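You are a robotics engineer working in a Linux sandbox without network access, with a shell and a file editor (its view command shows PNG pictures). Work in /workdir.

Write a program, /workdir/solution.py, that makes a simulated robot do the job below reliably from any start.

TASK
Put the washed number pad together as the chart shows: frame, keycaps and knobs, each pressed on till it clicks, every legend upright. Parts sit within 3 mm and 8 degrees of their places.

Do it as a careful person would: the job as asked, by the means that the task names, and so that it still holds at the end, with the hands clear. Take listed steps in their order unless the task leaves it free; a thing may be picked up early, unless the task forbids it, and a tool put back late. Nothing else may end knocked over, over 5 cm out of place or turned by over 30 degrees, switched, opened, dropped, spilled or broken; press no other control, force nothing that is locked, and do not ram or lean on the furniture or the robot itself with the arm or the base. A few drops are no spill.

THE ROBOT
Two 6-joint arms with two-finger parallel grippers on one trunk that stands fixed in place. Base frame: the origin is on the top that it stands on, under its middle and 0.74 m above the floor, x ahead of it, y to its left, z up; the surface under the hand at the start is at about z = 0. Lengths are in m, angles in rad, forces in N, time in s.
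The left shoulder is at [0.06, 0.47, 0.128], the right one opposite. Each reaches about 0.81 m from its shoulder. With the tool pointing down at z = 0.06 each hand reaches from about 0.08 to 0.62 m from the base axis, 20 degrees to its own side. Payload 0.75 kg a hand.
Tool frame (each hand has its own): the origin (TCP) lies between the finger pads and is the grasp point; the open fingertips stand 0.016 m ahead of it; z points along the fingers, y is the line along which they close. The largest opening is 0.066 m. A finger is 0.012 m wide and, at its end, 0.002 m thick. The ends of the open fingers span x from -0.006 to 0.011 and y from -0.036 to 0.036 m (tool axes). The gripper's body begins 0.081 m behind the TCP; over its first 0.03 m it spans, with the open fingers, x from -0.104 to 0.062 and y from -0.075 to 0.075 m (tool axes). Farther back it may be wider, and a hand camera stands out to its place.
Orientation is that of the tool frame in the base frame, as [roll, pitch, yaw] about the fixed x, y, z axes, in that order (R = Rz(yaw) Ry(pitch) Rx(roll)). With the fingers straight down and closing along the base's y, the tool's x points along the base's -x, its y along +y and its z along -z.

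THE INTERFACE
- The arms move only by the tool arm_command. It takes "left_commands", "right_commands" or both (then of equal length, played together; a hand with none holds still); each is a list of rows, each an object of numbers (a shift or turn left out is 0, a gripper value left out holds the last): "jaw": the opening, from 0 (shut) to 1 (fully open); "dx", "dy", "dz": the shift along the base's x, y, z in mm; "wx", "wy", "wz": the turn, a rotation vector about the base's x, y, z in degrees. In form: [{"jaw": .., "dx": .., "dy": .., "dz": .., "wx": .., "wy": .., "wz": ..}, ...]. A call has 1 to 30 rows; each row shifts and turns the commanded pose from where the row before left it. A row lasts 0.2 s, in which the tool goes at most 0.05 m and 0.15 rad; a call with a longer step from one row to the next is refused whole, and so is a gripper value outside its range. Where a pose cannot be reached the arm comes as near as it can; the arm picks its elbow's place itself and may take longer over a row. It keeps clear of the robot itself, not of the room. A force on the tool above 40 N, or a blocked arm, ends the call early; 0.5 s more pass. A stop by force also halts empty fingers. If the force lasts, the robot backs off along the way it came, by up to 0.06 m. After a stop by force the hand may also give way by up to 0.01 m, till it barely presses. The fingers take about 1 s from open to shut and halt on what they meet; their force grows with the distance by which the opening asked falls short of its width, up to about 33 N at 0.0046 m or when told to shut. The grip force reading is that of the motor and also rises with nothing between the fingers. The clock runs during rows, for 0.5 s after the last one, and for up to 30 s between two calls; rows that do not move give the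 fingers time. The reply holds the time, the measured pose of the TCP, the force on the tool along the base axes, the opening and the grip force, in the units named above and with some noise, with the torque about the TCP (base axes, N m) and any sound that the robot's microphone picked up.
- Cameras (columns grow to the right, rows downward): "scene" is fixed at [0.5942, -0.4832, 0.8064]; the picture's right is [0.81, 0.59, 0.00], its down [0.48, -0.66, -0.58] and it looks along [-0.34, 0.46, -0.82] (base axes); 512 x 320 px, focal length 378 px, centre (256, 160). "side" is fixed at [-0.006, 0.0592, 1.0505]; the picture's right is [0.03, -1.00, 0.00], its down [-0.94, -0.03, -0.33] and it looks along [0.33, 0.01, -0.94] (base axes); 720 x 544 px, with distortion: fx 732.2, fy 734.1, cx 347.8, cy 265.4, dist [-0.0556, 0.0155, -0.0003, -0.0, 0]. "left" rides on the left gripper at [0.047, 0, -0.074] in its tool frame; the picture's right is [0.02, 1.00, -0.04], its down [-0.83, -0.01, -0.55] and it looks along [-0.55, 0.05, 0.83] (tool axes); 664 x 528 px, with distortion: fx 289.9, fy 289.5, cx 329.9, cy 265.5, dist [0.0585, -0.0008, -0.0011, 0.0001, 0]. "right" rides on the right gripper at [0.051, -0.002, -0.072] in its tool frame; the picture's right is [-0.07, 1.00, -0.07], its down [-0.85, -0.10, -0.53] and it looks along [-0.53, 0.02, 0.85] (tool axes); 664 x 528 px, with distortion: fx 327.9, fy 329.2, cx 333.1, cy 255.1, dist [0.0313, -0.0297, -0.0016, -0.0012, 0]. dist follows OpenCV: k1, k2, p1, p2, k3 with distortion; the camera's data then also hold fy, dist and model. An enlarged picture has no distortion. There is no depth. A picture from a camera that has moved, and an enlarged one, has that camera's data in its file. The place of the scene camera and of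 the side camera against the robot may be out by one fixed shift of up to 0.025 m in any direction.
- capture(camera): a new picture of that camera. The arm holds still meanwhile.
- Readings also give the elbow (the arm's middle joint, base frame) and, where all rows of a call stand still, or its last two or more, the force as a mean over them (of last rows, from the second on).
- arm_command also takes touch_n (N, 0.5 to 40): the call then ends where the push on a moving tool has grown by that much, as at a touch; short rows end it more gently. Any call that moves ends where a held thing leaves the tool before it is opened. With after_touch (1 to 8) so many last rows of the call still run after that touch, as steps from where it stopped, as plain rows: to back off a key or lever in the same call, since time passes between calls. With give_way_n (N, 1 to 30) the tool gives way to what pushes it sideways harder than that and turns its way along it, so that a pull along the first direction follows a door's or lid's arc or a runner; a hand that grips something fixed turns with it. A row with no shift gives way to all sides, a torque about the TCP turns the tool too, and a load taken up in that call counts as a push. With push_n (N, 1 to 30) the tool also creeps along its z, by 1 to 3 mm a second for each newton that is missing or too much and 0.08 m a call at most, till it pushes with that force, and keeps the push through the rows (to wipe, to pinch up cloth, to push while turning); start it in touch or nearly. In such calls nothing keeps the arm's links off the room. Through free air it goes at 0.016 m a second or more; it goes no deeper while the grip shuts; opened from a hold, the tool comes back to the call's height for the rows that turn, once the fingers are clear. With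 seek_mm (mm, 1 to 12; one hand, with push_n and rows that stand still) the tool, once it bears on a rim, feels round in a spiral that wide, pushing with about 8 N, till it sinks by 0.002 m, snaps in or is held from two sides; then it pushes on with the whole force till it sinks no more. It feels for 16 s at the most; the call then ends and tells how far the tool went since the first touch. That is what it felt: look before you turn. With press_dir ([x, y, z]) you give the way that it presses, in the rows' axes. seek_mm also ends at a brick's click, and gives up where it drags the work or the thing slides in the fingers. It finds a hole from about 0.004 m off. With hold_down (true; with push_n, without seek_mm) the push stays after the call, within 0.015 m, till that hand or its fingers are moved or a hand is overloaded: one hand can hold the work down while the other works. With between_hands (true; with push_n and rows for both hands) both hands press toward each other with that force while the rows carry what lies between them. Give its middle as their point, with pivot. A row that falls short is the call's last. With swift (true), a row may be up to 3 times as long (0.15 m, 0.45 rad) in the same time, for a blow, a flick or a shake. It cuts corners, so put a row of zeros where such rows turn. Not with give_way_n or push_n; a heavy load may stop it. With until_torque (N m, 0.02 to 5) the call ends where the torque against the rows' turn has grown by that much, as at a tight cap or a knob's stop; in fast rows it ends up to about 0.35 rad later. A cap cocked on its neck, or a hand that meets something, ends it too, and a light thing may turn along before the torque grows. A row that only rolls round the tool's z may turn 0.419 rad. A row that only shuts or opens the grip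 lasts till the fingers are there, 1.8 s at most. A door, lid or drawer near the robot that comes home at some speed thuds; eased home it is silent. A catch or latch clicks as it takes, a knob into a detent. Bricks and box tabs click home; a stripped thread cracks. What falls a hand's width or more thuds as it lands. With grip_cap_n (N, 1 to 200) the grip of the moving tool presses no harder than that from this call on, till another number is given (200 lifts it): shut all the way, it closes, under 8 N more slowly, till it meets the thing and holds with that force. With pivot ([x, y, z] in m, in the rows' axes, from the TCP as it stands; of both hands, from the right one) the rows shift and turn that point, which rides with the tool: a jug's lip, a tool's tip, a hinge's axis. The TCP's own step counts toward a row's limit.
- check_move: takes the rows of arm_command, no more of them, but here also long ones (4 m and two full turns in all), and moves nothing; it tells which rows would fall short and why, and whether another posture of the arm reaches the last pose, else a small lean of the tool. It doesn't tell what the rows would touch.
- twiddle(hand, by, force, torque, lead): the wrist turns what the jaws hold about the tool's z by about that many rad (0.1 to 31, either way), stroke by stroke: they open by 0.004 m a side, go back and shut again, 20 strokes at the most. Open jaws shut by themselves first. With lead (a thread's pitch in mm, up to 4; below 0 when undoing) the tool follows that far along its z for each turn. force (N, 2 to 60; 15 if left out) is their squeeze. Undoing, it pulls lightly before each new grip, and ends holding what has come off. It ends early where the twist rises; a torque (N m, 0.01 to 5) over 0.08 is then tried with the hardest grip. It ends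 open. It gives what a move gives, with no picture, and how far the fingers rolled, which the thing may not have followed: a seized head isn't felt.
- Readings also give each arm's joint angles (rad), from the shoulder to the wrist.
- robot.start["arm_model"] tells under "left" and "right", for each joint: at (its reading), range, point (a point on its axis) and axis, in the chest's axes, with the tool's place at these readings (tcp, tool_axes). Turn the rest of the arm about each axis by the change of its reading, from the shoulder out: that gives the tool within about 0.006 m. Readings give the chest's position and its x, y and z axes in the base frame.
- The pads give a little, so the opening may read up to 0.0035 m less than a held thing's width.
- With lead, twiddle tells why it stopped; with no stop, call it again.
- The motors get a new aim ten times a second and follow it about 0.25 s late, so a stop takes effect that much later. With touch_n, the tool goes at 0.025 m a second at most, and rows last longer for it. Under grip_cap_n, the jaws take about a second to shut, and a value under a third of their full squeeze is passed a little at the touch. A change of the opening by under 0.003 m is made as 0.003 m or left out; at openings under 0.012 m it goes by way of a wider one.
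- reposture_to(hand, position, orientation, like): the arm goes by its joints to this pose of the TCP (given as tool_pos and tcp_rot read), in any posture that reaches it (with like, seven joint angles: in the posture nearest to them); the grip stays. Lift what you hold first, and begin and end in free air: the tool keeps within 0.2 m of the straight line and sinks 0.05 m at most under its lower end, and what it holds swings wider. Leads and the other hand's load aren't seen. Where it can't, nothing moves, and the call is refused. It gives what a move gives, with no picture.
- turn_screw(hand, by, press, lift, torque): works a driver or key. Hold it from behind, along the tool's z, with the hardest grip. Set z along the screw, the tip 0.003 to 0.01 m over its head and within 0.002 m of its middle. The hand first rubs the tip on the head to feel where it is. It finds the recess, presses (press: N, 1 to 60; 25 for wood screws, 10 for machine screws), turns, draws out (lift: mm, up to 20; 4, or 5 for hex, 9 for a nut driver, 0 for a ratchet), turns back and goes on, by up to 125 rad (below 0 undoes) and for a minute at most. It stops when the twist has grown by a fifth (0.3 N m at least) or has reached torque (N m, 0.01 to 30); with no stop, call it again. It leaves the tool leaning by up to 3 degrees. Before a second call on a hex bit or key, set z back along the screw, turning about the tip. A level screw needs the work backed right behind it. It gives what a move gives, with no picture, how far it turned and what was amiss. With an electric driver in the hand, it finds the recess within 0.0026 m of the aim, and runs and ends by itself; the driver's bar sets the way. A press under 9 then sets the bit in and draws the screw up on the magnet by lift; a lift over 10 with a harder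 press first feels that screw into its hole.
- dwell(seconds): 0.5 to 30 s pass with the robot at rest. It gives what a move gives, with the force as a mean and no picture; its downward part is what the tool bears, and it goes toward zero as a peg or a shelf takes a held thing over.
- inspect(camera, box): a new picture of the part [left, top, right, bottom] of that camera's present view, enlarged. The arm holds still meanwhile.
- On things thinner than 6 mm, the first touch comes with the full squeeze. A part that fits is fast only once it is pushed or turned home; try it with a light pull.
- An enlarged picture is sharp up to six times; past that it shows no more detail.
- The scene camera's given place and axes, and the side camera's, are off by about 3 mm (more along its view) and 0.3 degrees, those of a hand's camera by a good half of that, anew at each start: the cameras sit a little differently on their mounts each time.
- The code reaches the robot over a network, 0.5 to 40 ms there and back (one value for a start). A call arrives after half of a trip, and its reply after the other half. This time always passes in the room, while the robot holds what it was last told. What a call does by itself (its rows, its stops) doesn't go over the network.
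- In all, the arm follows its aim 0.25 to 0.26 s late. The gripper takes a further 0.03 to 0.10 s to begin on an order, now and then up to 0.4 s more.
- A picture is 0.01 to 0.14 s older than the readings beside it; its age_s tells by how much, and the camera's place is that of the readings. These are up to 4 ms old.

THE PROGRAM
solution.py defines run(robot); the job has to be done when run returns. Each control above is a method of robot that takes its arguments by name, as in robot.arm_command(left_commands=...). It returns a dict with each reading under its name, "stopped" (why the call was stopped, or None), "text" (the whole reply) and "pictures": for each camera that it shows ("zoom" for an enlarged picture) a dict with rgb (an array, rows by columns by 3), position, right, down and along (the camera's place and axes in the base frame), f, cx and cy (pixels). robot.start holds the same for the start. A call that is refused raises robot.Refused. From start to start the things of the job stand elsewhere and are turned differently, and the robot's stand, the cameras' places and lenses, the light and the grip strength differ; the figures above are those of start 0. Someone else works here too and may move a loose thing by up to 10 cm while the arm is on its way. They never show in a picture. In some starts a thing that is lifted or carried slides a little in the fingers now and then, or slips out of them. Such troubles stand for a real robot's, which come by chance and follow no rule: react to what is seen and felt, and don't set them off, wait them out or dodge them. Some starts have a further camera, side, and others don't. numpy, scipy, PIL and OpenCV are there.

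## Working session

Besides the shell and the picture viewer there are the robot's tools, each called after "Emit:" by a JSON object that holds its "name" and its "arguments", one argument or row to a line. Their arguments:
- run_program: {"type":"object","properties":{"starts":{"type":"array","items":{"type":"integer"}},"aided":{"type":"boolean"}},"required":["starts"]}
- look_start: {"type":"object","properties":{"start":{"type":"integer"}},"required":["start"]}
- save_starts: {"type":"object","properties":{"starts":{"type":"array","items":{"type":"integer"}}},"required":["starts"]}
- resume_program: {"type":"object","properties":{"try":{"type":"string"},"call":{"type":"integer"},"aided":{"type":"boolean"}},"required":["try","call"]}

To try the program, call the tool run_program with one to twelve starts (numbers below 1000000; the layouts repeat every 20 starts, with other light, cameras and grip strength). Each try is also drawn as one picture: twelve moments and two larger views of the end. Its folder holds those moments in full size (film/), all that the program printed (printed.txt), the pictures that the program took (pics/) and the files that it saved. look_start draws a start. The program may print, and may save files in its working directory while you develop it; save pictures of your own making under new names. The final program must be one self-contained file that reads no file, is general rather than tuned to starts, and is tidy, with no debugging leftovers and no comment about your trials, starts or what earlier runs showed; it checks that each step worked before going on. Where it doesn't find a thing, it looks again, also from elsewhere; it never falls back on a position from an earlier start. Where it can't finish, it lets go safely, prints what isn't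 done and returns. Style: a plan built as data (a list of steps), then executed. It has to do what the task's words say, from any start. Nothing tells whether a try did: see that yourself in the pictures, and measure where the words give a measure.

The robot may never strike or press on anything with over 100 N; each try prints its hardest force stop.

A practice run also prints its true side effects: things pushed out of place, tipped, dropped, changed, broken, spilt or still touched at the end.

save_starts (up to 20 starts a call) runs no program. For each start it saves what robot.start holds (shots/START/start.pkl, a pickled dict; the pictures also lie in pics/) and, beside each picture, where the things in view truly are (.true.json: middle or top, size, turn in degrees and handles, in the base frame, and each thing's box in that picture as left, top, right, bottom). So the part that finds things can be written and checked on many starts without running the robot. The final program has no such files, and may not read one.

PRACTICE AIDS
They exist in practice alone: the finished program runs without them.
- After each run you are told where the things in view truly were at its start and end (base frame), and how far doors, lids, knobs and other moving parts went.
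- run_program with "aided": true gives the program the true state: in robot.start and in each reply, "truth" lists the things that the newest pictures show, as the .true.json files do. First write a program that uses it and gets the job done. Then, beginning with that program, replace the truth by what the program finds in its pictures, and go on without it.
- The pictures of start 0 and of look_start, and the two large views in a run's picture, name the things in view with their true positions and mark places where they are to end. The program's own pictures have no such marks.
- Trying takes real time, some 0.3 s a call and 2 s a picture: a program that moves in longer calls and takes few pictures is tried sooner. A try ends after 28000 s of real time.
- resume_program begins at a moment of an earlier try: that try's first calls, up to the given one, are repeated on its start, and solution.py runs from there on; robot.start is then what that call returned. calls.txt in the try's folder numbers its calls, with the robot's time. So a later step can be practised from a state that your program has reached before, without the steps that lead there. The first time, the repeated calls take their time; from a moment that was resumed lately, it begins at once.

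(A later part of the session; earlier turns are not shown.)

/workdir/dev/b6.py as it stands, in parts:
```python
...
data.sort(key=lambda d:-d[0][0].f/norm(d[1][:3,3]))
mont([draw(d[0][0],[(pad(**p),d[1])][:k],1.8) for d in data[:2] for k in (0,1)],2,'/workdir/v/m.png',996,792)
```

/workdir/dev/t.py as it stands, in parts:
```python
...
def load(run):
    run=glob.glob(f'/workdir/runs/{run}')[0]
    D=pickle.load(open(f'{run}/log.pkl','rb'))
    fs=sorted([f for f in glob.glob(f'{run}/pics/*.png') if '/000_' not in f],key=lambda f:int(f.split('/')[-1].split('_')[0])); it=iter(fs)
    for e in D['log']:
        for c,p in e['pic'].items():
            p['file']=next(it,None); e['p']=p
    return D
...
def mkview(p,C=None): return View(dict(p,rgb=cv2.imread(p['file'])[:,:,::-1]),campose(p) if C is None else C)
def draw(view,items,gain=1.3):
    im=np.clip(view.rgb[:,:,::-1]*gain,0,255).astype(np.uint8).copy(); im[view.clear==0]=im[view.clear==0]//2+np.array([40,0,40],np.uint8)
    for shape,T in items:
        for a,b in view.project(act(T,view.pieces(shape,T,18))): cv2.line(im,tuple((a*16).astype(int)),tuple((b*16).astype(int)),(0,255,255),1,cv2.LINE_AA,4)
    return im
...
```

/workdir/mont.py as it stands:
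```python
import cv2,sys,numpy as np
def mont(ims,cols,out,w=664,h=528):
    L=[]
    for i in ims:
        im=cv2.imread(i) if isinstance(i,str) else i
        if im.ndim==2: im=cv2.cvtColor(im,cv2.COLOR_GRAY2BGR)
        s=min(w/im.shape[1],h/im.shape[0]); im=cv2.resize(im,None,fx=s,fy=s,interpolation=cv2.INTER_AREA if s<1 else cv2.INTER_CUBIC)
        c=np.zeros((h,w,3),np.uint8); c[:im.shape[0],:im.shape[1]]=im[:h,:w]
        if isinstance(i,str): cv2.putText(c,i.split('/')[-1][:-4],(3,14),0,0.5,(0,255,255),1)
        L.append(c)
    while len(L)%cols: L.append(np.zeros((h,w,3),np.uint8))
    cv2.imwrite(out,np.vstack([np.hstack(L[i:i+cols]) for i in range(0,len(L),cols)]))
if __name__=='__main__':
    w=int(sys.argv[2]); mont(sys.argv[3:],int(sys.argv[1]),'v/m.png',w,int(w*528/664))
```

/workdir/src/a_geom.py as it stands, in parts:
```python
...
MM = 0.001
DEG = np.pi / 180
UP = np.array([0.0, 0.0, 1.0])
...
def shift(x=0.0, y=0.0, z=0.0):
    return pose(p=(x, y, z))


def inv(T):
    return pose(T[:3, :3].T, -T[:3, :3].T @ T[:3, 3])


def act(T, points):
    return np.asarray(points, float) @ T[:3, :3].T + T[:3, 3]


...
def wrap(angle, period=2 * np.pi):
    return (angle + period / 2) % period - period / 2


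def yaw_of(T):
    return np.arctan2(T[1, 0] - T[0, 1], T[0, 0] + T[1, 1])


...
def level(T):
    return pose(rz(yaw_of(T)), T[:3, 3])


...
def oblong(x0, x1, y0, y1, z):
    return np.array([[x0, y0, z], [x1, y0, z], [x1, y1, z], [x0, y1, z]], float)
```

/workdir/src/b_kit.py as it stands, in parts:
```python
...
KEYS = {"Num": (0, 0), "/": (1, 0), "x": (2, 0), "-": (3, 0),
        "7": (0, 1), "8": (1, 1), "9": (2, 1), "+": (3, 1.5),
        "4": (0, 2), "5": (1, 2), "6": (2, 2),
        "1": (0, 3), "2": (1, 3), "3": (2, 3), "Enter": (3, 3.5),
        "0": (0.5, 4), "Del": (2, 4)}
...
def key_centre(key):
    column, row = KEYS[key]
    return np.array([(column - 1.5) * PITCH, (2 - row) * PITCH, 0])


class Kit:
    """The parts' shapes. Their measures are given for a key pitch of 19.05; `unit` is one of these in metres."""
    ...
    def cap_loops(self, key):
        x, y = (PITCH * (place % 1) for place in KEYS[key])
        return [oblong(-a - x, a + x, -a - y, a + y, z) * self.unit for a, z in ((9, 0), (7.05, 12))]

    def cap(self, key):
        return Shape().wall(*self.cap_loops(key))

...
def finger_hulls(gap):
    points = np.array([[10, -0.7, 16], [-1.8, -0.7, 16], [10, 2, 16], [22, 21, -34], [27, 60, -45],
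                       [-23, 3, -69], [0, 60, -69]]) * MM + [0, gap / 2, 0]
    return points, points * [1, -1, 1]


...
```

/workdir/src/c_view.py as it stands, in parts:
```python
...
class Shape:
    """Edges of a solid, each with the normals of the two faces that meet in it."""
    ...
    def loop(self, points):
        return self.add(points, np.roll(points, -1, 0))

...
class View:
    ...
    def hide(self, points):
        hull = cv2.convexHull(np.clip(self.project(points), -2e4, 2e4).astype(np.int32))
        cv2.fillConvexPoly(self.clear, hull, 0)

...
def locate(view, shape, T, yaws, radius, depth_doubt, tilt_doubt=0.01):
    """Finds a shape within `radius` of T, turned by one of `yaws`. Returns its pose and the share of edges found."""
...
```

Emit:
{"name": "run_program", "arguments": {
  "starts": [4,12],
  "aided": true
}}

```text
start 4: the program ran to its end; ended at 252 s after 246 calls; force stops 0; side effects: none; picture: runs/007_start4/film.png
truly, at the start (base frame, m): number pad middle [0.198, -0.027, 0.014], turned 105.0 degrees; top frame middle [0.289, 0.126, 0.0], turned -79.0 degrees; num lock keycap middle [0.152, -0.139, 0.002], turned -42.0 degrees; divide keycap middle [0.369, 0.022, 0.002], turned -162.0 degrees; times keycap middle [0.213, 0.346, 0.002], turned 71.0 degrees; minus keycap middle [0.239, 0.295, 0.002], turned -11.0 degrees; seven keycap middle [0.204, -0.318, 0.002], turned -177.0 degrees; eight keycap middle [0.223, -0.263, 0.002], turned -175.0 degrees; nine keycap middle [0.367, -0.111, 0.002], turned -131.0 degrees; plus keycap middle [0.206, -0.405, 0.002], turned 90.0 degrees; four keycap middle [0.303, -0.109, 0.002], turned 173.0 degrees; five keycap middle [0.386, -0.311, 0.002], turned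 -9.0 degrees; six keycap middle [0.334, -0.129, 0.002], turned 85.0 degrees; one keycap middle [0.094, -0.248, 0.002], turned -166.0 degrees; two keycap middle [0.178, 0.23, 0.002], turned 43.0 degrees; three keycap middle [0.319, 0.038, 0.002], turned 89.0 degrees
truly, at the end (base frame, m):

start 12: the program ran to its end; ended at 36 s after 22 calls; force stops 1, the hardest at 51 N; side effects: np stem divide is still touched; np stem five is still touched; picture: runs/007_start12/film.png
truly, at the start (base frame, m): number pad middle [0.146, -0.201, 0.01], turned 104.0 degrees; top frame middle [0.326, 0.166, -0.005], turned 87.0 degrees; num lock keycap middle [0.273, -0.288, -0.003], turned 25.0 degrees; divide keycap middle [0.246, 0.399, -0.003], turned -177.0 degrees; times keycap middle [0.283, -0.041, -0.003], turned 76.0 degrees; minus keycap middle [0.064, 0.119, -0.003], turned 53.0 degrees; seven keycap middle [0.213, 0.098, -0.003], turned -114.0 degrees; eight keycap middle [0.368, 0.062, -0.003], turned 156.0 degrees; nine keycap middle [0.485, 0.308, -0.003], turned 128.0 degrees; plus keycap middle [0.347, -0.056, -0.003], turned -41.0 degrees; four keycap middle [0.355, -0.001, -0.003], turned 137.0 degrees; five keycap middle [0.364, -0.26, -0.003], turned -109.0 degrees; six keycap middle [0.139, 0.09, -0.003], turned 118.0 degrees; one keycap middle [0.284, -0.214, -0.003], turned 81.0 degrees; two keycap middle [0.27, 0.06, -0.003], turned 52.0 degrees; three keycap middle [0.324, 0.093, -0.003], turned 50.0 degrees
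truly, at the end (base frame, m): number pad middle [0.146, -0.201, 0.01], turned 104.0 degrees; top frame middle [0.326, 0.166, -0.005], turned 87.0 degrees; num lock keycap middle [0.273, -0.288, -0.003], turned 25.0 degrees; divide keycap middle [0.246, 0.399, -0.003], turned -177.0 degrees; times keycap middle [0.283, -0.041, -0.003], turned 76.0 degrees; minus keycap middle [0.064, 0.119, -0.003], turned 53.0 degrees; seven keycap middle [0.213, 0.098, -0.003], turned -114.0 degrees; eight keycap middle [0.368, 0.062, -0.003], turned 156.0 degrees; nine keycap middle [0.485, 0.308, -0.003], turned 128.0 degrees; plus keycap middle [0.347, -0.056, -0.003], turned -41.0 degrees; four keycap middle [0.355, -0.001, -0.003], turned 137.0 degrees; five keycap middle [0.364, -0.26, -0.003], turned -109.0 degrees; six keycap middle [0.139, 0.09, -0.003], turned 118.0 degrees; one keycap middle [0.284, -0.214, -0.003], turned 81.0 degrees; two keycap middle [0.27, 0.06, -0.003], turned 52.0 degrees; three keycap middle [0.324, 0.093, -0.003], turned 50.0 degrees
~^^^^^^^^^^^^^^^^^^^^^^^^^^^^^^^^^^^^^^^^^^^^^^^^^^^^^^^^^^^^^^^^^^^^^^^^^^^^^^^^^^^^^^^^^^^^^
  File "solution.py", line 430, in follow
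    self.send([self.fk(q - self.offsets) for q in aims], gap)
    ~~~~~~~~~^^^^^^^^^^^^^^^^^^^^^^^^^^^^^^^^^^^^^^^^^^^^^^^^
  File "solution.py", line 413, in send
    raise Trouble(f"the {self.name} arm stopped: {self.reading['stopped'] or 'out of reach'}")
<run_path>.Trouble: the right arm stopped: stopped in row 5 (right hand): the force on the tool passed its limit at 51 N (the readings are from after the stop); the commanded pose is now the measured one
```

```bash
cd /workdir; cat runs/007_start4/notes.txt | cut -c1-200; head -12 runs/007_start12/notes.txt | cut -c1-200
```

```text
[3] True [1.5 -0.5 -1.2] [-0.9 -0.9 0.5 0.7 -0.8 -0.7] [-0.5 1.0 1.3 1.1 -0.2 -0.3]
[6] True [2.4 1.9 -3.2] [0.8 -1.0 0.8 -1.0 -1.3 0.6] [1.2 0.9 1.6 -0.4 -0.7 1.0]
[8] pad 0.96 [8.5 3.0 -0.6 0.0 -0.7 0.1]
[10] pad 0.95 [6.7 2.9 0.4 0.3 -1.2 -0.1]
[12] pad 0.98 [7.8 2.2 0.7 0.6 -1.2 -0.1]
[14] pad 0.97 [7.4 3.1 1.5 0.3 -1.1 -0.4]
[16] pad 0.94 [7.8 1.9 2.6 -0.2 -1.3 -0.3]
[18] pad 0.94 [8.4 3.8 0.5 0.6 -1.3 -0.1]
[18] cal right [-0.0 -0.1 0.1 -0.9 0.9 1.1] [1.6 1.9 2.2] -1.02 s 0.9248 -0.50 1.05
[18] ===== Num 5 5.00 [0.0 0.0]
[21] part 0.51 [4.0 -12.1 3.9 -1.1 0.3 -1.6]
[22] ===== 7 5 5.00 [0.0 0.0]
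[25] part 0.88 [-4.2 0.7 -2.3 0.1 -0.3 -0.9]
[27]     settle [0.2 0.4 0.2] -> [0.2 0.4 0.2] 0
[28] at grasp 0.80 [0.1 0.6 -0.5 0.3 1.7 -0.1] [0.3 0.5 -0.8 0.3 1.8 0.1]
[29] gap 14.10 [28.3]
[30] closed 0.90 [0.6 -0.1 0.3 -0.5 2.3 -0.6] gap 14.10
[32] lifted 0.91 [0.6 -0.1 0.2 -1.1 2.3 -0.8] gap 14.40
[35] hover 0.80 [0.0 -0.5 -1.2 -1.4 -0.2 0.1] gap 13.70
[36] pad 0.95 [-0.8 -0.8 0.2 0.0 -0.2 -0.0]
[45]     settle [1.0 2.8 0.3] -> [0.7 0.5 0.2] 8
[47]   d 0 [-0.5 0.5 1.5 0.1 0.1 -0.1] F [0.0 0.0 0.0] gap 13.70
[48]   d 2 [-0.3 1.2 -0.4 0.3 0.4 0.1] F [1.2 -0.8 1.5] gap 13.70
[49]   d 4 [-0.2 0.2 -1.8 0.2 0.3 -0.0] F [2.7 -2.0 2.3] gap 13.70
[50]   d 6 [0.1 -0.0 -2.7 0.2 0.2 -0.0] F [5.2 -3.6 3.5] gap 13.70
[52]   d 9 [0.2 -0.2 -4.0 0.2 0.2 -0.0] F [8.8 -7.0 7.8] gap 13.70
[53]   d 12 [0.3 -0.2 -4.1 0.0 0.1 -0.0] F [11.0 -8.3 15.2] gap 13.70
[54]   d 16 [0.4 -0.2 -4.1 -0.1 -0.1 -0.0] F [9.8 -8.0 18.4] gap 13.70
[55]   d 20 [0.3 -0.3 -4.2 -0.2 -0.3 -0.1] F [6.8 -6.0 22.8] gap 13.70
[56]   d 25 [0.5 -0.3 -4.8 -0.3 -0.5 -0.2] F [4.3 -4.5 28.7] gap 13.70
[57] pressed 0.60 [0.2 -1.4 0.3 0.3 -2.6 0.5] gap 13.70
[59] gap 17.90
[62] after 0.89 [-0.5 -0.0 -0.7 -0.4 -0.5 0.1]
[63] ===== 8 4 7.00 [0.0 0.0]
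[66] part 0.94 [1.3 2.3 -1.8 -0.4 0.5 -0.6]
[71]     settle [1.2 1.5 0.3] -> [0.2 0.3 0.3] 3
[72] at grasp 0.88 [-0.4 0.5 -0.2 -0.4 -0.8 0.0] [-0.6 0.7 -0.5 -0.2 -0.6 -0.1]
[73] gap 13.30 [28.0]
[74] closed 0.91 [-0.5 -0.1 -0.2 -0.1 2.3 -0.2] gap 13.30
[76] lifted 0.83 [-0.5 0.0 0.2 2.6 0.2 1.2] gap 13.30
[79] hover 0.87 [-0.1 0.2 -0.2 -0.9 2.0 -0.5] gap 13.30
[80] pad 0.64 [0.1 -0.5 -0.1 0.0 -0.0 -0.3]
[89]     settle [1.0 0.3 0.2] -> [1.0 0.4 0.3] 8
[91]   d 0 [0.3 -1.0 0.7 -0.2 0.1 0.1] F [0.0 0.0 0.0] gap 13.30
[92]   d 2 [0.3 -1.0 -0.0 -0.2 -0.1 0.1] F [-0.8 0.0 0.8] gap 13.30
[93]   d 4 [0.4 -1.0 -0.6 -0.4 -0.2 0.1] F [-1.7 0.9 1.5] gap 13.30
[94]   d 6 [0.4 -1.1 -1.3 -0.4 -0.2 0.1] F [-2.8 1.9 1.9] gap 13.30
[96]   d 9 [0.2 -1.0 -3.3 -0.5 -0.3 0.1] F [-2.5 1.0 3.4] gap 13.30
[97]   d 12 [0.2 -1.0 -3.4 -0.6 -0.5 0.1] F [-5.3 3.1 7.2] gap 13.30
[98]   d 16 [0.3 -1.1 -3.3 -0.9 -0.9 0.1] F [-7.3 3.7 10.8] gap 13.30
[99]   d 20 [0.3 -1.1 -3.3 -1.0 -1.0 0.1] F [-9.8 5.8 14.8] gap 12.90
[100]   d 25 [0.4 -1.2 -3.3 -1.3 -1.3 0.2] F [-12.8 7.9 19.1] gap 12.90
[101]   d 30 [0.7 -1.3 -3.5 -1.5 -1.8 0.2] F [-15.9 11.0 24.5] gap 13.30
[102]   d 40 [2.4 -1.9 -5.0 -1.9 -2.4 0.2] F [-20.2 14.1 34.7] gap 13.70
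[103] pressed 0.83 [-4.1 0.7 6.2 1.8 3.5 -0.9] gap 13.70
[105] gap 17.90
[108] after 0.63 [-6.0 -2.4 5.3 0.3 0.6 0.9]
[109] ===== 4 6 3.00 [0.0 0.0]
[112] part 0.94 [0.1 1.4 -1.5 -0.3 0.4 -0.5]
[118]     settle [1.1 0.3 0.2] -> [0.3 0.4 0.2] 4
[119] at grasp 0.86 [-0.4 0.4 0.1 -0.2 1.2 -0.2] [-0.3 0.8 0.5 -0.2 1.1 -0.4]
[120] gap 14.80 [27.6]
[121] closed 0.81 [0.1 0.2 1.3 0.3 -1.3 -0.2] gap 14.80
[123] lifted 0.81 [0.1 0.0 1.0 1.5 0.2 0.3] gap 14.80
[126] hover 0.92 [-0.0 -0.1 -0.2 -0.4 1.6 -0.1] gap 14.80
[127] pad 0.83 [-0.6 -1.2 -0.0 0.1 -0.1 0.3]
[136]     settle [1.3 0.2 0.3] -> [1.1 0.7 0.3] 8
[138]   d 0 [-0.9 1.3 0.3 0.3 0.0 0.3] F [0.0 0.0 0.0] gap 14.80
[139]   d 2 [-1.6 1.5 -0.3 0.3 0.1 0.3] F [3.8 -2.2 2.4] gap 14.80
[140]   d 4 [-1.5 1.7 -0.9 0.3 0.0 0.3] F [4.4 -2.2 3.9] gap 14.80
[141]   d 6 [-1.7 1.5 -1.4 0.2 -0.0 0.3] F [3.2 -1.9 3.8] gap 14.80
[143]   d 9 [-1.3 1.7 -2.4 0.1 -0.1 0.3] F [1.4 -0.8 5.1] gap 14.80
[144]   d 12 [-1.6 1.4 -3.5 0.0 -0.3 0.3] F [0.1 0.4 5.6] gap 14.80
[145]   d 16 [-1.5 1.5 -5.5 -0.1 -0.4 0.3] F [-1.3 1.6 8.1] gap 14.80
[146]   d 20 [-1.5 1.5 -5.8 -0.2 -0.6 0.3] F [-2.5 1.8 13.5] gap 14.80
[147]   d 25 [-1.5 1.5 -5.9 -0.3 -0.8 0.3] F [-6.1 4.2 18.5] gap 14.80
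[148]    arm_command None ['heard: snap']
[148]   d 30 [-1.4 1.4 -6.7 -0.5 -1.0 0.3] F [-11.4 7.4 21.2] gap 14.40
[149]   d 40 [-1.1 1.5 -7.0 -0.8 -1.4 0.3] F [-16.7 11.0 32.1] gap 14.80
[150] pressed 0.33 [0.5 -1.3 -0.7 -2.8 0.0 -2.1] gap 14.80
[152] gap 18.60
[155] after 0.71 [-3.0 1.6 -2.1 -0.5 -0.4 -0.3]
[156] ===== 6 8 5.00 [1.0 0.0]
[159] part 0.94 [0.2 1.7 -1.9 -0.3 0.3 -0.7]
[169]     settle [0.5 2.1 0.2] -> [1.2 0.2 0.1] 8
[170] at grasp 0.69 [0.5 0.6 -0.9 0.4 -0.4 0.1] [-0.3 -0.4 -0.7 0.3 -0.4 0.2]
[171] gap 14.10 [27.6]
[172] closed 0.95 [-0.6 -0.1 1.2 0.5 -1.2 0.4] gap 14.10
[174] lifted 0.84 [-0.5 -0.1 0.9 -0.6 -0.2 -0.1] gap 14.10
[177] hover 0.91 [-0.1 -0.0 0.2 -0.7 -0.2 -0.3] gap 14.10
[178] pad 0.53 [-0.4 0.5 -0.4 0.1 -0.1 0.3]
[187]     settle [1.4 1.9 0.2] -> [0.4 0.1 0.4] 8
[189]   d 0 [0.7 0.2 0.9 -0.2 0.3 -0.2] F [0.0 0.0 0.0] gap 14.10
[190]   d 2 [1.9 0.0 0.9 -0.4 0.1 -0.2] F [0.4 -0.0 1.2] gap 14.10
[191]   d 4 [2.9 -0.7 0.8 -0.5 -0.2 -0.2] F [1.3 -0.5 2.1] gap 14.10
[192]   d 6 [3.5 -0.8 0.8 -0.6 -0.3 -0.2] F [2.5 -1.0 4.1] gap 14.10
[194]   d 9 [3.3 -0.8 -0.9 -0.7 -0.5 -0.2] F [5.3 -1.8 5.6] gap 14.10
[195]   d 12 [3.7 -0.6 -1.6 -0.8 -0.6 -0.2] F [3.9 -1.2 6.8] gap 14.10
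[196]   d 16 [4.4 -0.5 -2.7 -0.9 -0.9 -0.1] F [2.6 0.0 9.8] gap 14.10
[197]   d 20 [4.5 -0.5 -2.7 -0.9 -1.0 -0.2] F [1.2 0.8 15.7] gap 14.10
[198]   d 25 [4.6 -0.5 -2.7 -1.3 -1.4 -0.2] F [-2.6 3.5 21.4] gap 14.10
[199]   d 30 [4.7 -0.5 -2.9 -1.3 -1.7 -0.2] F [-6.1 6.0 25.9] gap 14.10
[200]   d 40 [5.1 -0.5 -3.1 -1.6 -2.1 -0.2] F [-11.5 9.3 36.4] gap 14.10
[201] pressed 0.93 [-0.4 0.1 0.5 2.7 1.1 0.9] gap 14.10
[203] gap 17.90
[206] after 0.59 [3.3 -1.2 0.0 -0.1 6.4 0.4]
[207] ===== 1 2 5.00 [0.0 2.0]
[210] part 0.92 [3.2 3.1 -1.3 -0.2 -0.5 -0.8]
[213]     settle [0.4 1.2 0.2] -> [0.2 0.6 0.2] 1
[214] at grasp 0.75 [-0.4 0.2 -0.5 -0.1 0.7 -0.1] [-0.2 0.1 0.1 -0.1 0.6 -0.0]
[215] gap 14.10 [28.1]
[216] closed 0.81 [-0.1 0.2 0.2 2.4 1.1 0.9] gap 14.10
[218] lifted 0.79 [-0.0 -0.0 0.5 -0.4 -0.9 -0.4] gap 14.10
[221] hover 0.93 [-0.9 -0.1 -3.6 -0.6 2.7 -0.1] gap 12.90
[222] pad 0.52 [-0.4 0.2 -0.2 0.0 -0.1 0.5]
[228]     settle [0.7 1.0 0.1] -> [0.1 0.4 0.1] 5
[230]   d 0 [-0.1 2.1 1.4 0.0 0.0 -0.1] F [0.0 0.0 0.0] gap 12.90
[231]   d 2 [-0.3 2.2 0.8 0.1 0.2 -0.0] F [0.5 -0.7 1.8] gap 12.90
[232]   d 4 [-0.2 1.9 -0.1 0.1 0.2 -0.0] F [3.6 -2.7 4.0] gap 12.90
[233]   d 6 [0.1 1.6 -1.8 0.1 0.2 -0.0] F [4.0 -3.6 4.2] gap 12.90
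[235]   d 9 [0.9 1.0 -3.3 -0.1 0.0 -0.1] F [10.3 -7.5 6.2] gap 12.90
[236]   d 12 [1.4 0.6 -3.4 -0.2 -0.1 -0.1] F [12.1 -9.1 11.5] gap 12.90
[237]   d 16 [2.1 0.7 -3.8 -0.3 -0.3 -0.1] F [14.1 -10.3 18.4] gap 12.90
[238]   d 20 [2.5 0.5 -3.8 -0.4 -0.5 -0.2] F [11.3 -8.1 22.4] gap 12.90
[239]   d 25 [2.8 0.5 -4.0 -0.8 -1.0 -0.3] F [9.1 -7.1 28.1] gap 12.90
[240] pressed 0.90 [-0.6 0.1 0.9 2.4 -0.4 1.4] gap 12.90
[242] gap 16.70
[245] after 0.91 [1.9 -0.8 -2.5 -0.4 -0.1 -0.3]
[246] real 229.29 cpu 5.21
[3] True [2.0 -0.2 -0.9] [-0.9 -1.0 0.5 0.7 -0.9 -0.8] [-0.6 0.9 1.3 1.1 -0.3 -0.4]
[6] True [-1.1 0.1 1.5] [1.0 -1.0 0.9 -1.4 -1.4 1.0] [1.4 0.9 1.7 -1.0 -0.7 1.4]
[8] pad 0.98 [-12.5 -6.2 -0.1 0.4 2.6 5.7]
[10] pad 0.97 [-10.8 -6.5 -0.1 0.2 2.2 6.0]
[12] pad 0.82 [-7.2 -8.3 0.7 0.8 1.8 6.0]
[14] pad 0.99 [-12.8 -2.5 -1.1 0.1 2.5 5.7]
[16] pad 0.94 [-11.8 -8.5 -3.2 -1.0 2.2 5.9]
[18] pad 0.90 [-6.6 -4.5 -0.8 0.9 2.8 5.8]
[18] cal right [0.0 0.0 -0.4 0.9 -1.8 5.6] [1.9 -6.2 -0.2] -0.10 s 0.9556 0.48 1.50
[18] ===== Num 5 5.00 [0.0 0.0]
[21] part 0.73 [5.1 -1.9 -4.9 0.1 -0.1 -0.0]
[22]    arm_command stopped in row 5 (right hand): the force on the tool passed its limit at 51 N (the readings are from after the stop); the commanded pose is now the measured one ['stops so far: 1, 
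```

```bash
cd /workdir/dev; cat > show.py <<'E'
from t import *
# show.py RUN COLS WIDTH n n n ...  (n with suffix r = raw)
D=load(sys.argv[1]); E={e['n']:e for e in D['log']}; L=[]
for a in sys.argv[4:]:
    n=int(a.rstrip('r'))
    while 'p' not in E[n]: n-=1
    e=E[n]; v=mkview(e['p'],e.get('pose')); items=[]
    if e.get('fits') and not a.endswith('r'):
        v.clear=np.frombuffer(zlib.decompress(e['clear']),np.uint8).reshape(v.clear.shape); last={}
        for d,T,sh in e['fits']:
            S=Shape(); S.__dict__.update(d); k=len(S.ends)
            if k not in last or sh>last[k][2]-.05: last[k]=(S,T,sh)
        items=[x[:2] for x in last.values()]
    im=draw(v,items,min(2.2,230/np.percentile(v.rgb,98))); cv2.putText(im,str(n),(5,28),0,1,(0,255,255),2); L.append(im)
w=int(sys.argv[3]); mont(L,int(sys.argv[2]),'/workdir/v/m.png',w,int(w*528/664))
E
python3 show.py 007_start4 5 400 35 36 46 57r 62 79 80 90 103r 108 126 127 137 150r 155 221 222 229 240r 245
```

```text
(no output)
```

View /workdir/v/m.png

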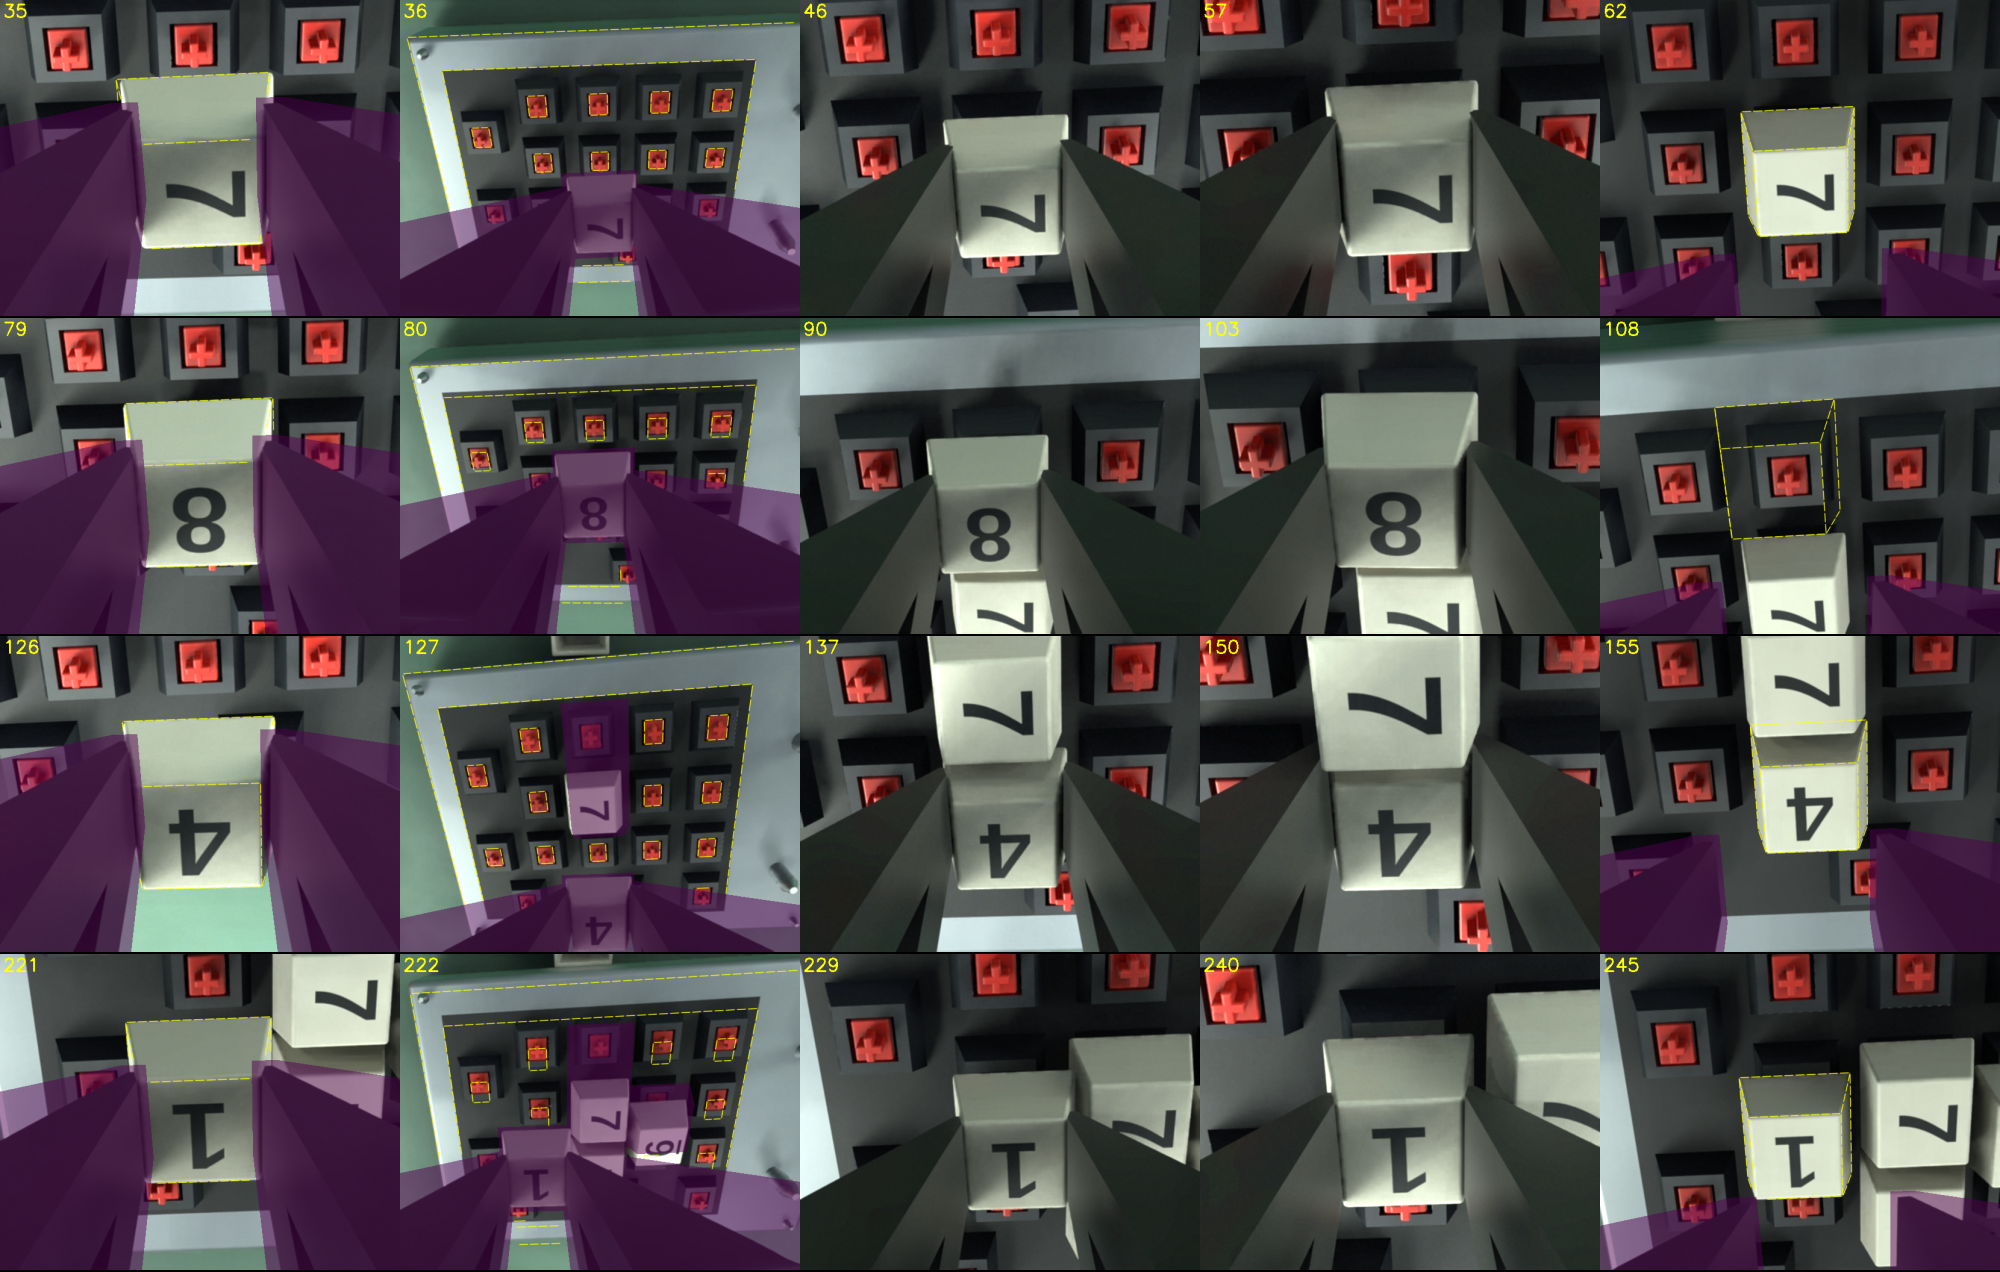

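```bash
cd /workdir/dev; cat > b7.py <<'E'
from t import *
D=load('007_start4'); E={e['n']:e for e in D['log']}; kit=Kit(.9248*MM); u=kit.unit
pad=E[36]['fits'][-1][1]; L=[]; free=list(KEYS); on=[]
def padshape(keys):
    S=kit.pad(keys)
    for k in keys: S.loop((key_centre(k)+oblong(-5.5,5.5,-5.5,5.5,6))*u)
    return S
for slot,n0,ns in (('5',35,(35,36,46,51,57,60,62)),('4',79,(79,80,90,95,103,106)),('6',126,(126,127,137,142,150,153,155)),('8',177,(177,178,188,193,201,204,206)),('2',221,(221,222,229,234,240,243,245))):
    H=inv(E[n0]['tool'])@max(E[n0]['fits'],key=lambda f:f[2])[1]; print(slot)
    for n in ns:
        e=E[n]; v=mkview(e['p'],e['pose'])
        for h in finger_hulls(e['gap']): v.hide(act(e['tool'],h))
        C=e['tool']@H if n!=ns[-1] or slot=='4' else C
        C,s2=locate(v,kit.cap('5'),C,[0],.002,0,.01)
        v.hide(act(C,np.vstack(kit.cap_loops('5'))*1.05))
        for k in on: v.hide(act(pad@shift(*(key_centre(k)+9*UP)*u),np.vstack(kit.cap_loops(k))*1.1))
        P,s1=locate(v,padshape([k for k in free if k!=slot]),pad,[-.02,0,.02],.005,0,.003)
        print(n,'%.2f %.2f'%(s1,s2),'pad',(inv(E[36]['fits'][-1][1])@P)[:3,3].round(4)/MM,'cap',((inv(P)@C)[:3,3]/u-key_centre(slot)).round(1),'hand',((inv(P)@e['tool']@H)[:3,3]/u-key_centre(slot)).round(1),'yaw %.1f'%(wrap(yaw_of(inv(P)@C),np.pi/2)/DEG)); pad=level(P)
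        v.clear[:]=1
        if slot in '56' and n not in (n0,n0+1): L.append(draw(v,[(padshape([k for k in free if k!=slot]),P),(kit.cap('5'),C)],1.5))
    if slot!='4': free.remove(slot); on.append(slot)
mont(L,5,'/workdir/v/m.png',400,318)
E
python3 b7.py
```

```text
5
35 0.85 0.81 pad [ 0.1  0.  -0.1] cap [-1.7  0.4 38.3] hand [-1.7 -0.  38.3] yaw 0.2
36 0.96 0.94 pad [ 0.  0. -0.] cap [-1.8  0.6 38.5] hand [-1.6 -0.1 38.2] yaw 0.6
46 0.86 0.89 pad [-0.7  0.  -0.1] cap [ 0.1  0.5 12. ] hand [ 0.2  0.5 11.8] yaw 0.1
51 0.85 0.82 pad [-0.6  0.3 -0.1] cap [ 0.5 -0.2  7.4] hand [ 0.7 -0.4  7.2] yaw 0.1
57 0.81 0.51 pad [-0.9  0.6  0.7] cap [ 1.7 -2.6  4.2] hand [ 1.5 -1.   4. ] yaw 0.5
60 0.85 0.76 pad [-0.5  0.4 -0.1] cap [-0.2  0.1  7.6] hand [0.8 0.4 7. ] yaw 0.7
62 0.89 0.84 pad [-0.4 -0.2  1.3] cap [-0.2  0.1  7.7] hand [ 2.4 -0.  44.6] yaw 0.3
4
79 0.79 0.87 pad [-0.6  0.3 -0.5] cap [ 2.   1.6 41.7] hand [ 2.   1.9 41.7] yaw 0.4
80 0.95 0.90 pad [-0.6  0.3 -0.1] cap [ 1.9  1.7 41.9] hand [ 2.1  2.  41.4] yaw 0.1
90 0.71 0.92 pad [-0.7  0.2 -0.2] cap [ 2.  -1.3 10.5] hand [ 2.  -0.9 10.5] yaw -0.0
95 0.78 0.92 pad [-1.6 -0.2  2.1] cap [ 3.1 -1.   5.9] hand [ 3.1 -0.6  6. ] yaw 0.1
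103 0.84 0.57 pad [-1.5  0.4  1.9] cap [ 3.5 -1.9  5.4] hand [ 5.2 -2.1  2.1] yaw -1.7
106 0.76 0.41 pad [-0.7 -1.   2.1] cap [6.9 0.1 4.9] hand [1.9 3.1 9.3] yaw -0.0
6
126 0.92 0.92 pad [ 0.3 -0.4 -0.5] cap [ 1.2  1.5 42.4] hand [ 1.2  1.5 42.4] yaw -0.8
127 0.90 0.89 pad [ 0.3 -0.5 -0.3] cap [ 2.4  1.6 39.8] hand [ 1.3  1.6 42.1] yaw -0.7
137 0.76 0.24 pad [ 0.   0.1 -0. ] cap [-3.2  0.2 10.4] hand [-0.3  0.4 10.1] yaw 2.8
142 0.62 0.69 pad [-1.4  0.9  0.1] cap [-2.9 -0.1 11.7] hand [-0.1  0.1  8.1] yaw 0.5
150 0.47 0.26 pad [-3.1  5.7  3.4] cap [ 2.6 -6.8 -2.1] hand [ 2.2 -5.4 -1.5] yaw -3.2
153 0.74 0.51 pad [-2.6  1.5  0. ] cap [ 3.4 -0.1  6.9] hand [ 1.3 -0.9 11.8] yaw -0.3
155 0.78 0.56 pad [-2.7  1.1  0.8] cap [-0.1 -0.   6.8] hand [ 0.2 -1.6 39.2] yaw -0.1
8
177 0.77 0.91 pad [-3.2  1.3  0.2] cap [ 3.2  0.6 40.4] hand [ 3.2  0.6 40.4] yaw -0.6
178 0.93 1.00 pad [-2.5  1.3 -0.6] cap [ 2.3  0.5 41.7] hand [ 2.5  0.5 41.3] yaw -0.7
188 0.86 0.73 pad [-2.9  1.6  0.1] cap [ 4.3 -0.2 10.5] hand [ 4.4 -0.1 10.3] yaw -0.6
193 0.82 0.73 pad [-2.6  1.4 -0.2] cap [ 6.9 -1.  10.5] hand [ 7.1 -1.  10.4] yaw -0.6
201 0.79 0.93 pad [-2.6  1.6  0.3] cap [ 8.5 -1.   6.3] hand [ 8.9 -1.   5.8] yaw -0.9
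204 0.88 0.49 pad [-2.5  1.3  0.1] cap [ 6.3 -0.6 11.8] hand [ 8.6 -1.3 15.7] yaw 0.1
206 0.80 0.58 pad [-2.7  1.   0.5] cap [ 7.8 -1.   7.9] hand [ 5.8 -0.2 39.7] yaw 0.1
2
221 0.76 0.82 pad [-2.7  1.3  0.8] cap [ 3.1 -1.1 37. ] hand [ 3.1 -1.3 37. ] yaw -0.4
222 0.91 0.83 pad [-2.5  1.  -0.5] cap [ 2.7 -0.9 38.9] hand [ 2.9 -1.  38.4] yaw -0.7
229 0.88 0.92 pad [-2.7  1.3  0. ] cap [ 3.2  2.4 11.3] hand [ 3.3  1.9 11.1] yaw -0.0
234 0.82 0.89 pad [-2.6  1.1  0.1] cap [3.3 1.5 7.6] hand [3.4 1.5 7.5] yaw -0.2
240 0.57 0.85 pad [-5.2  1.7  4.5] cap [ 9.  -0.3  1.3] hand [ 9.7 -0.4  0.4] yaw 2.1
243 0.80 0.89 pad [-2.7  0.7  0.1] cap [ 5.4 -1.7  6.4] hand [4.4 0.1 8. ] yaw 0.3
245 0.88 0.86 pad [-2.5  0.4  0.3] cap [ 5.3 -0.4  6.6] hand [ 4.   3.8 39.4] yaw 0.0
```

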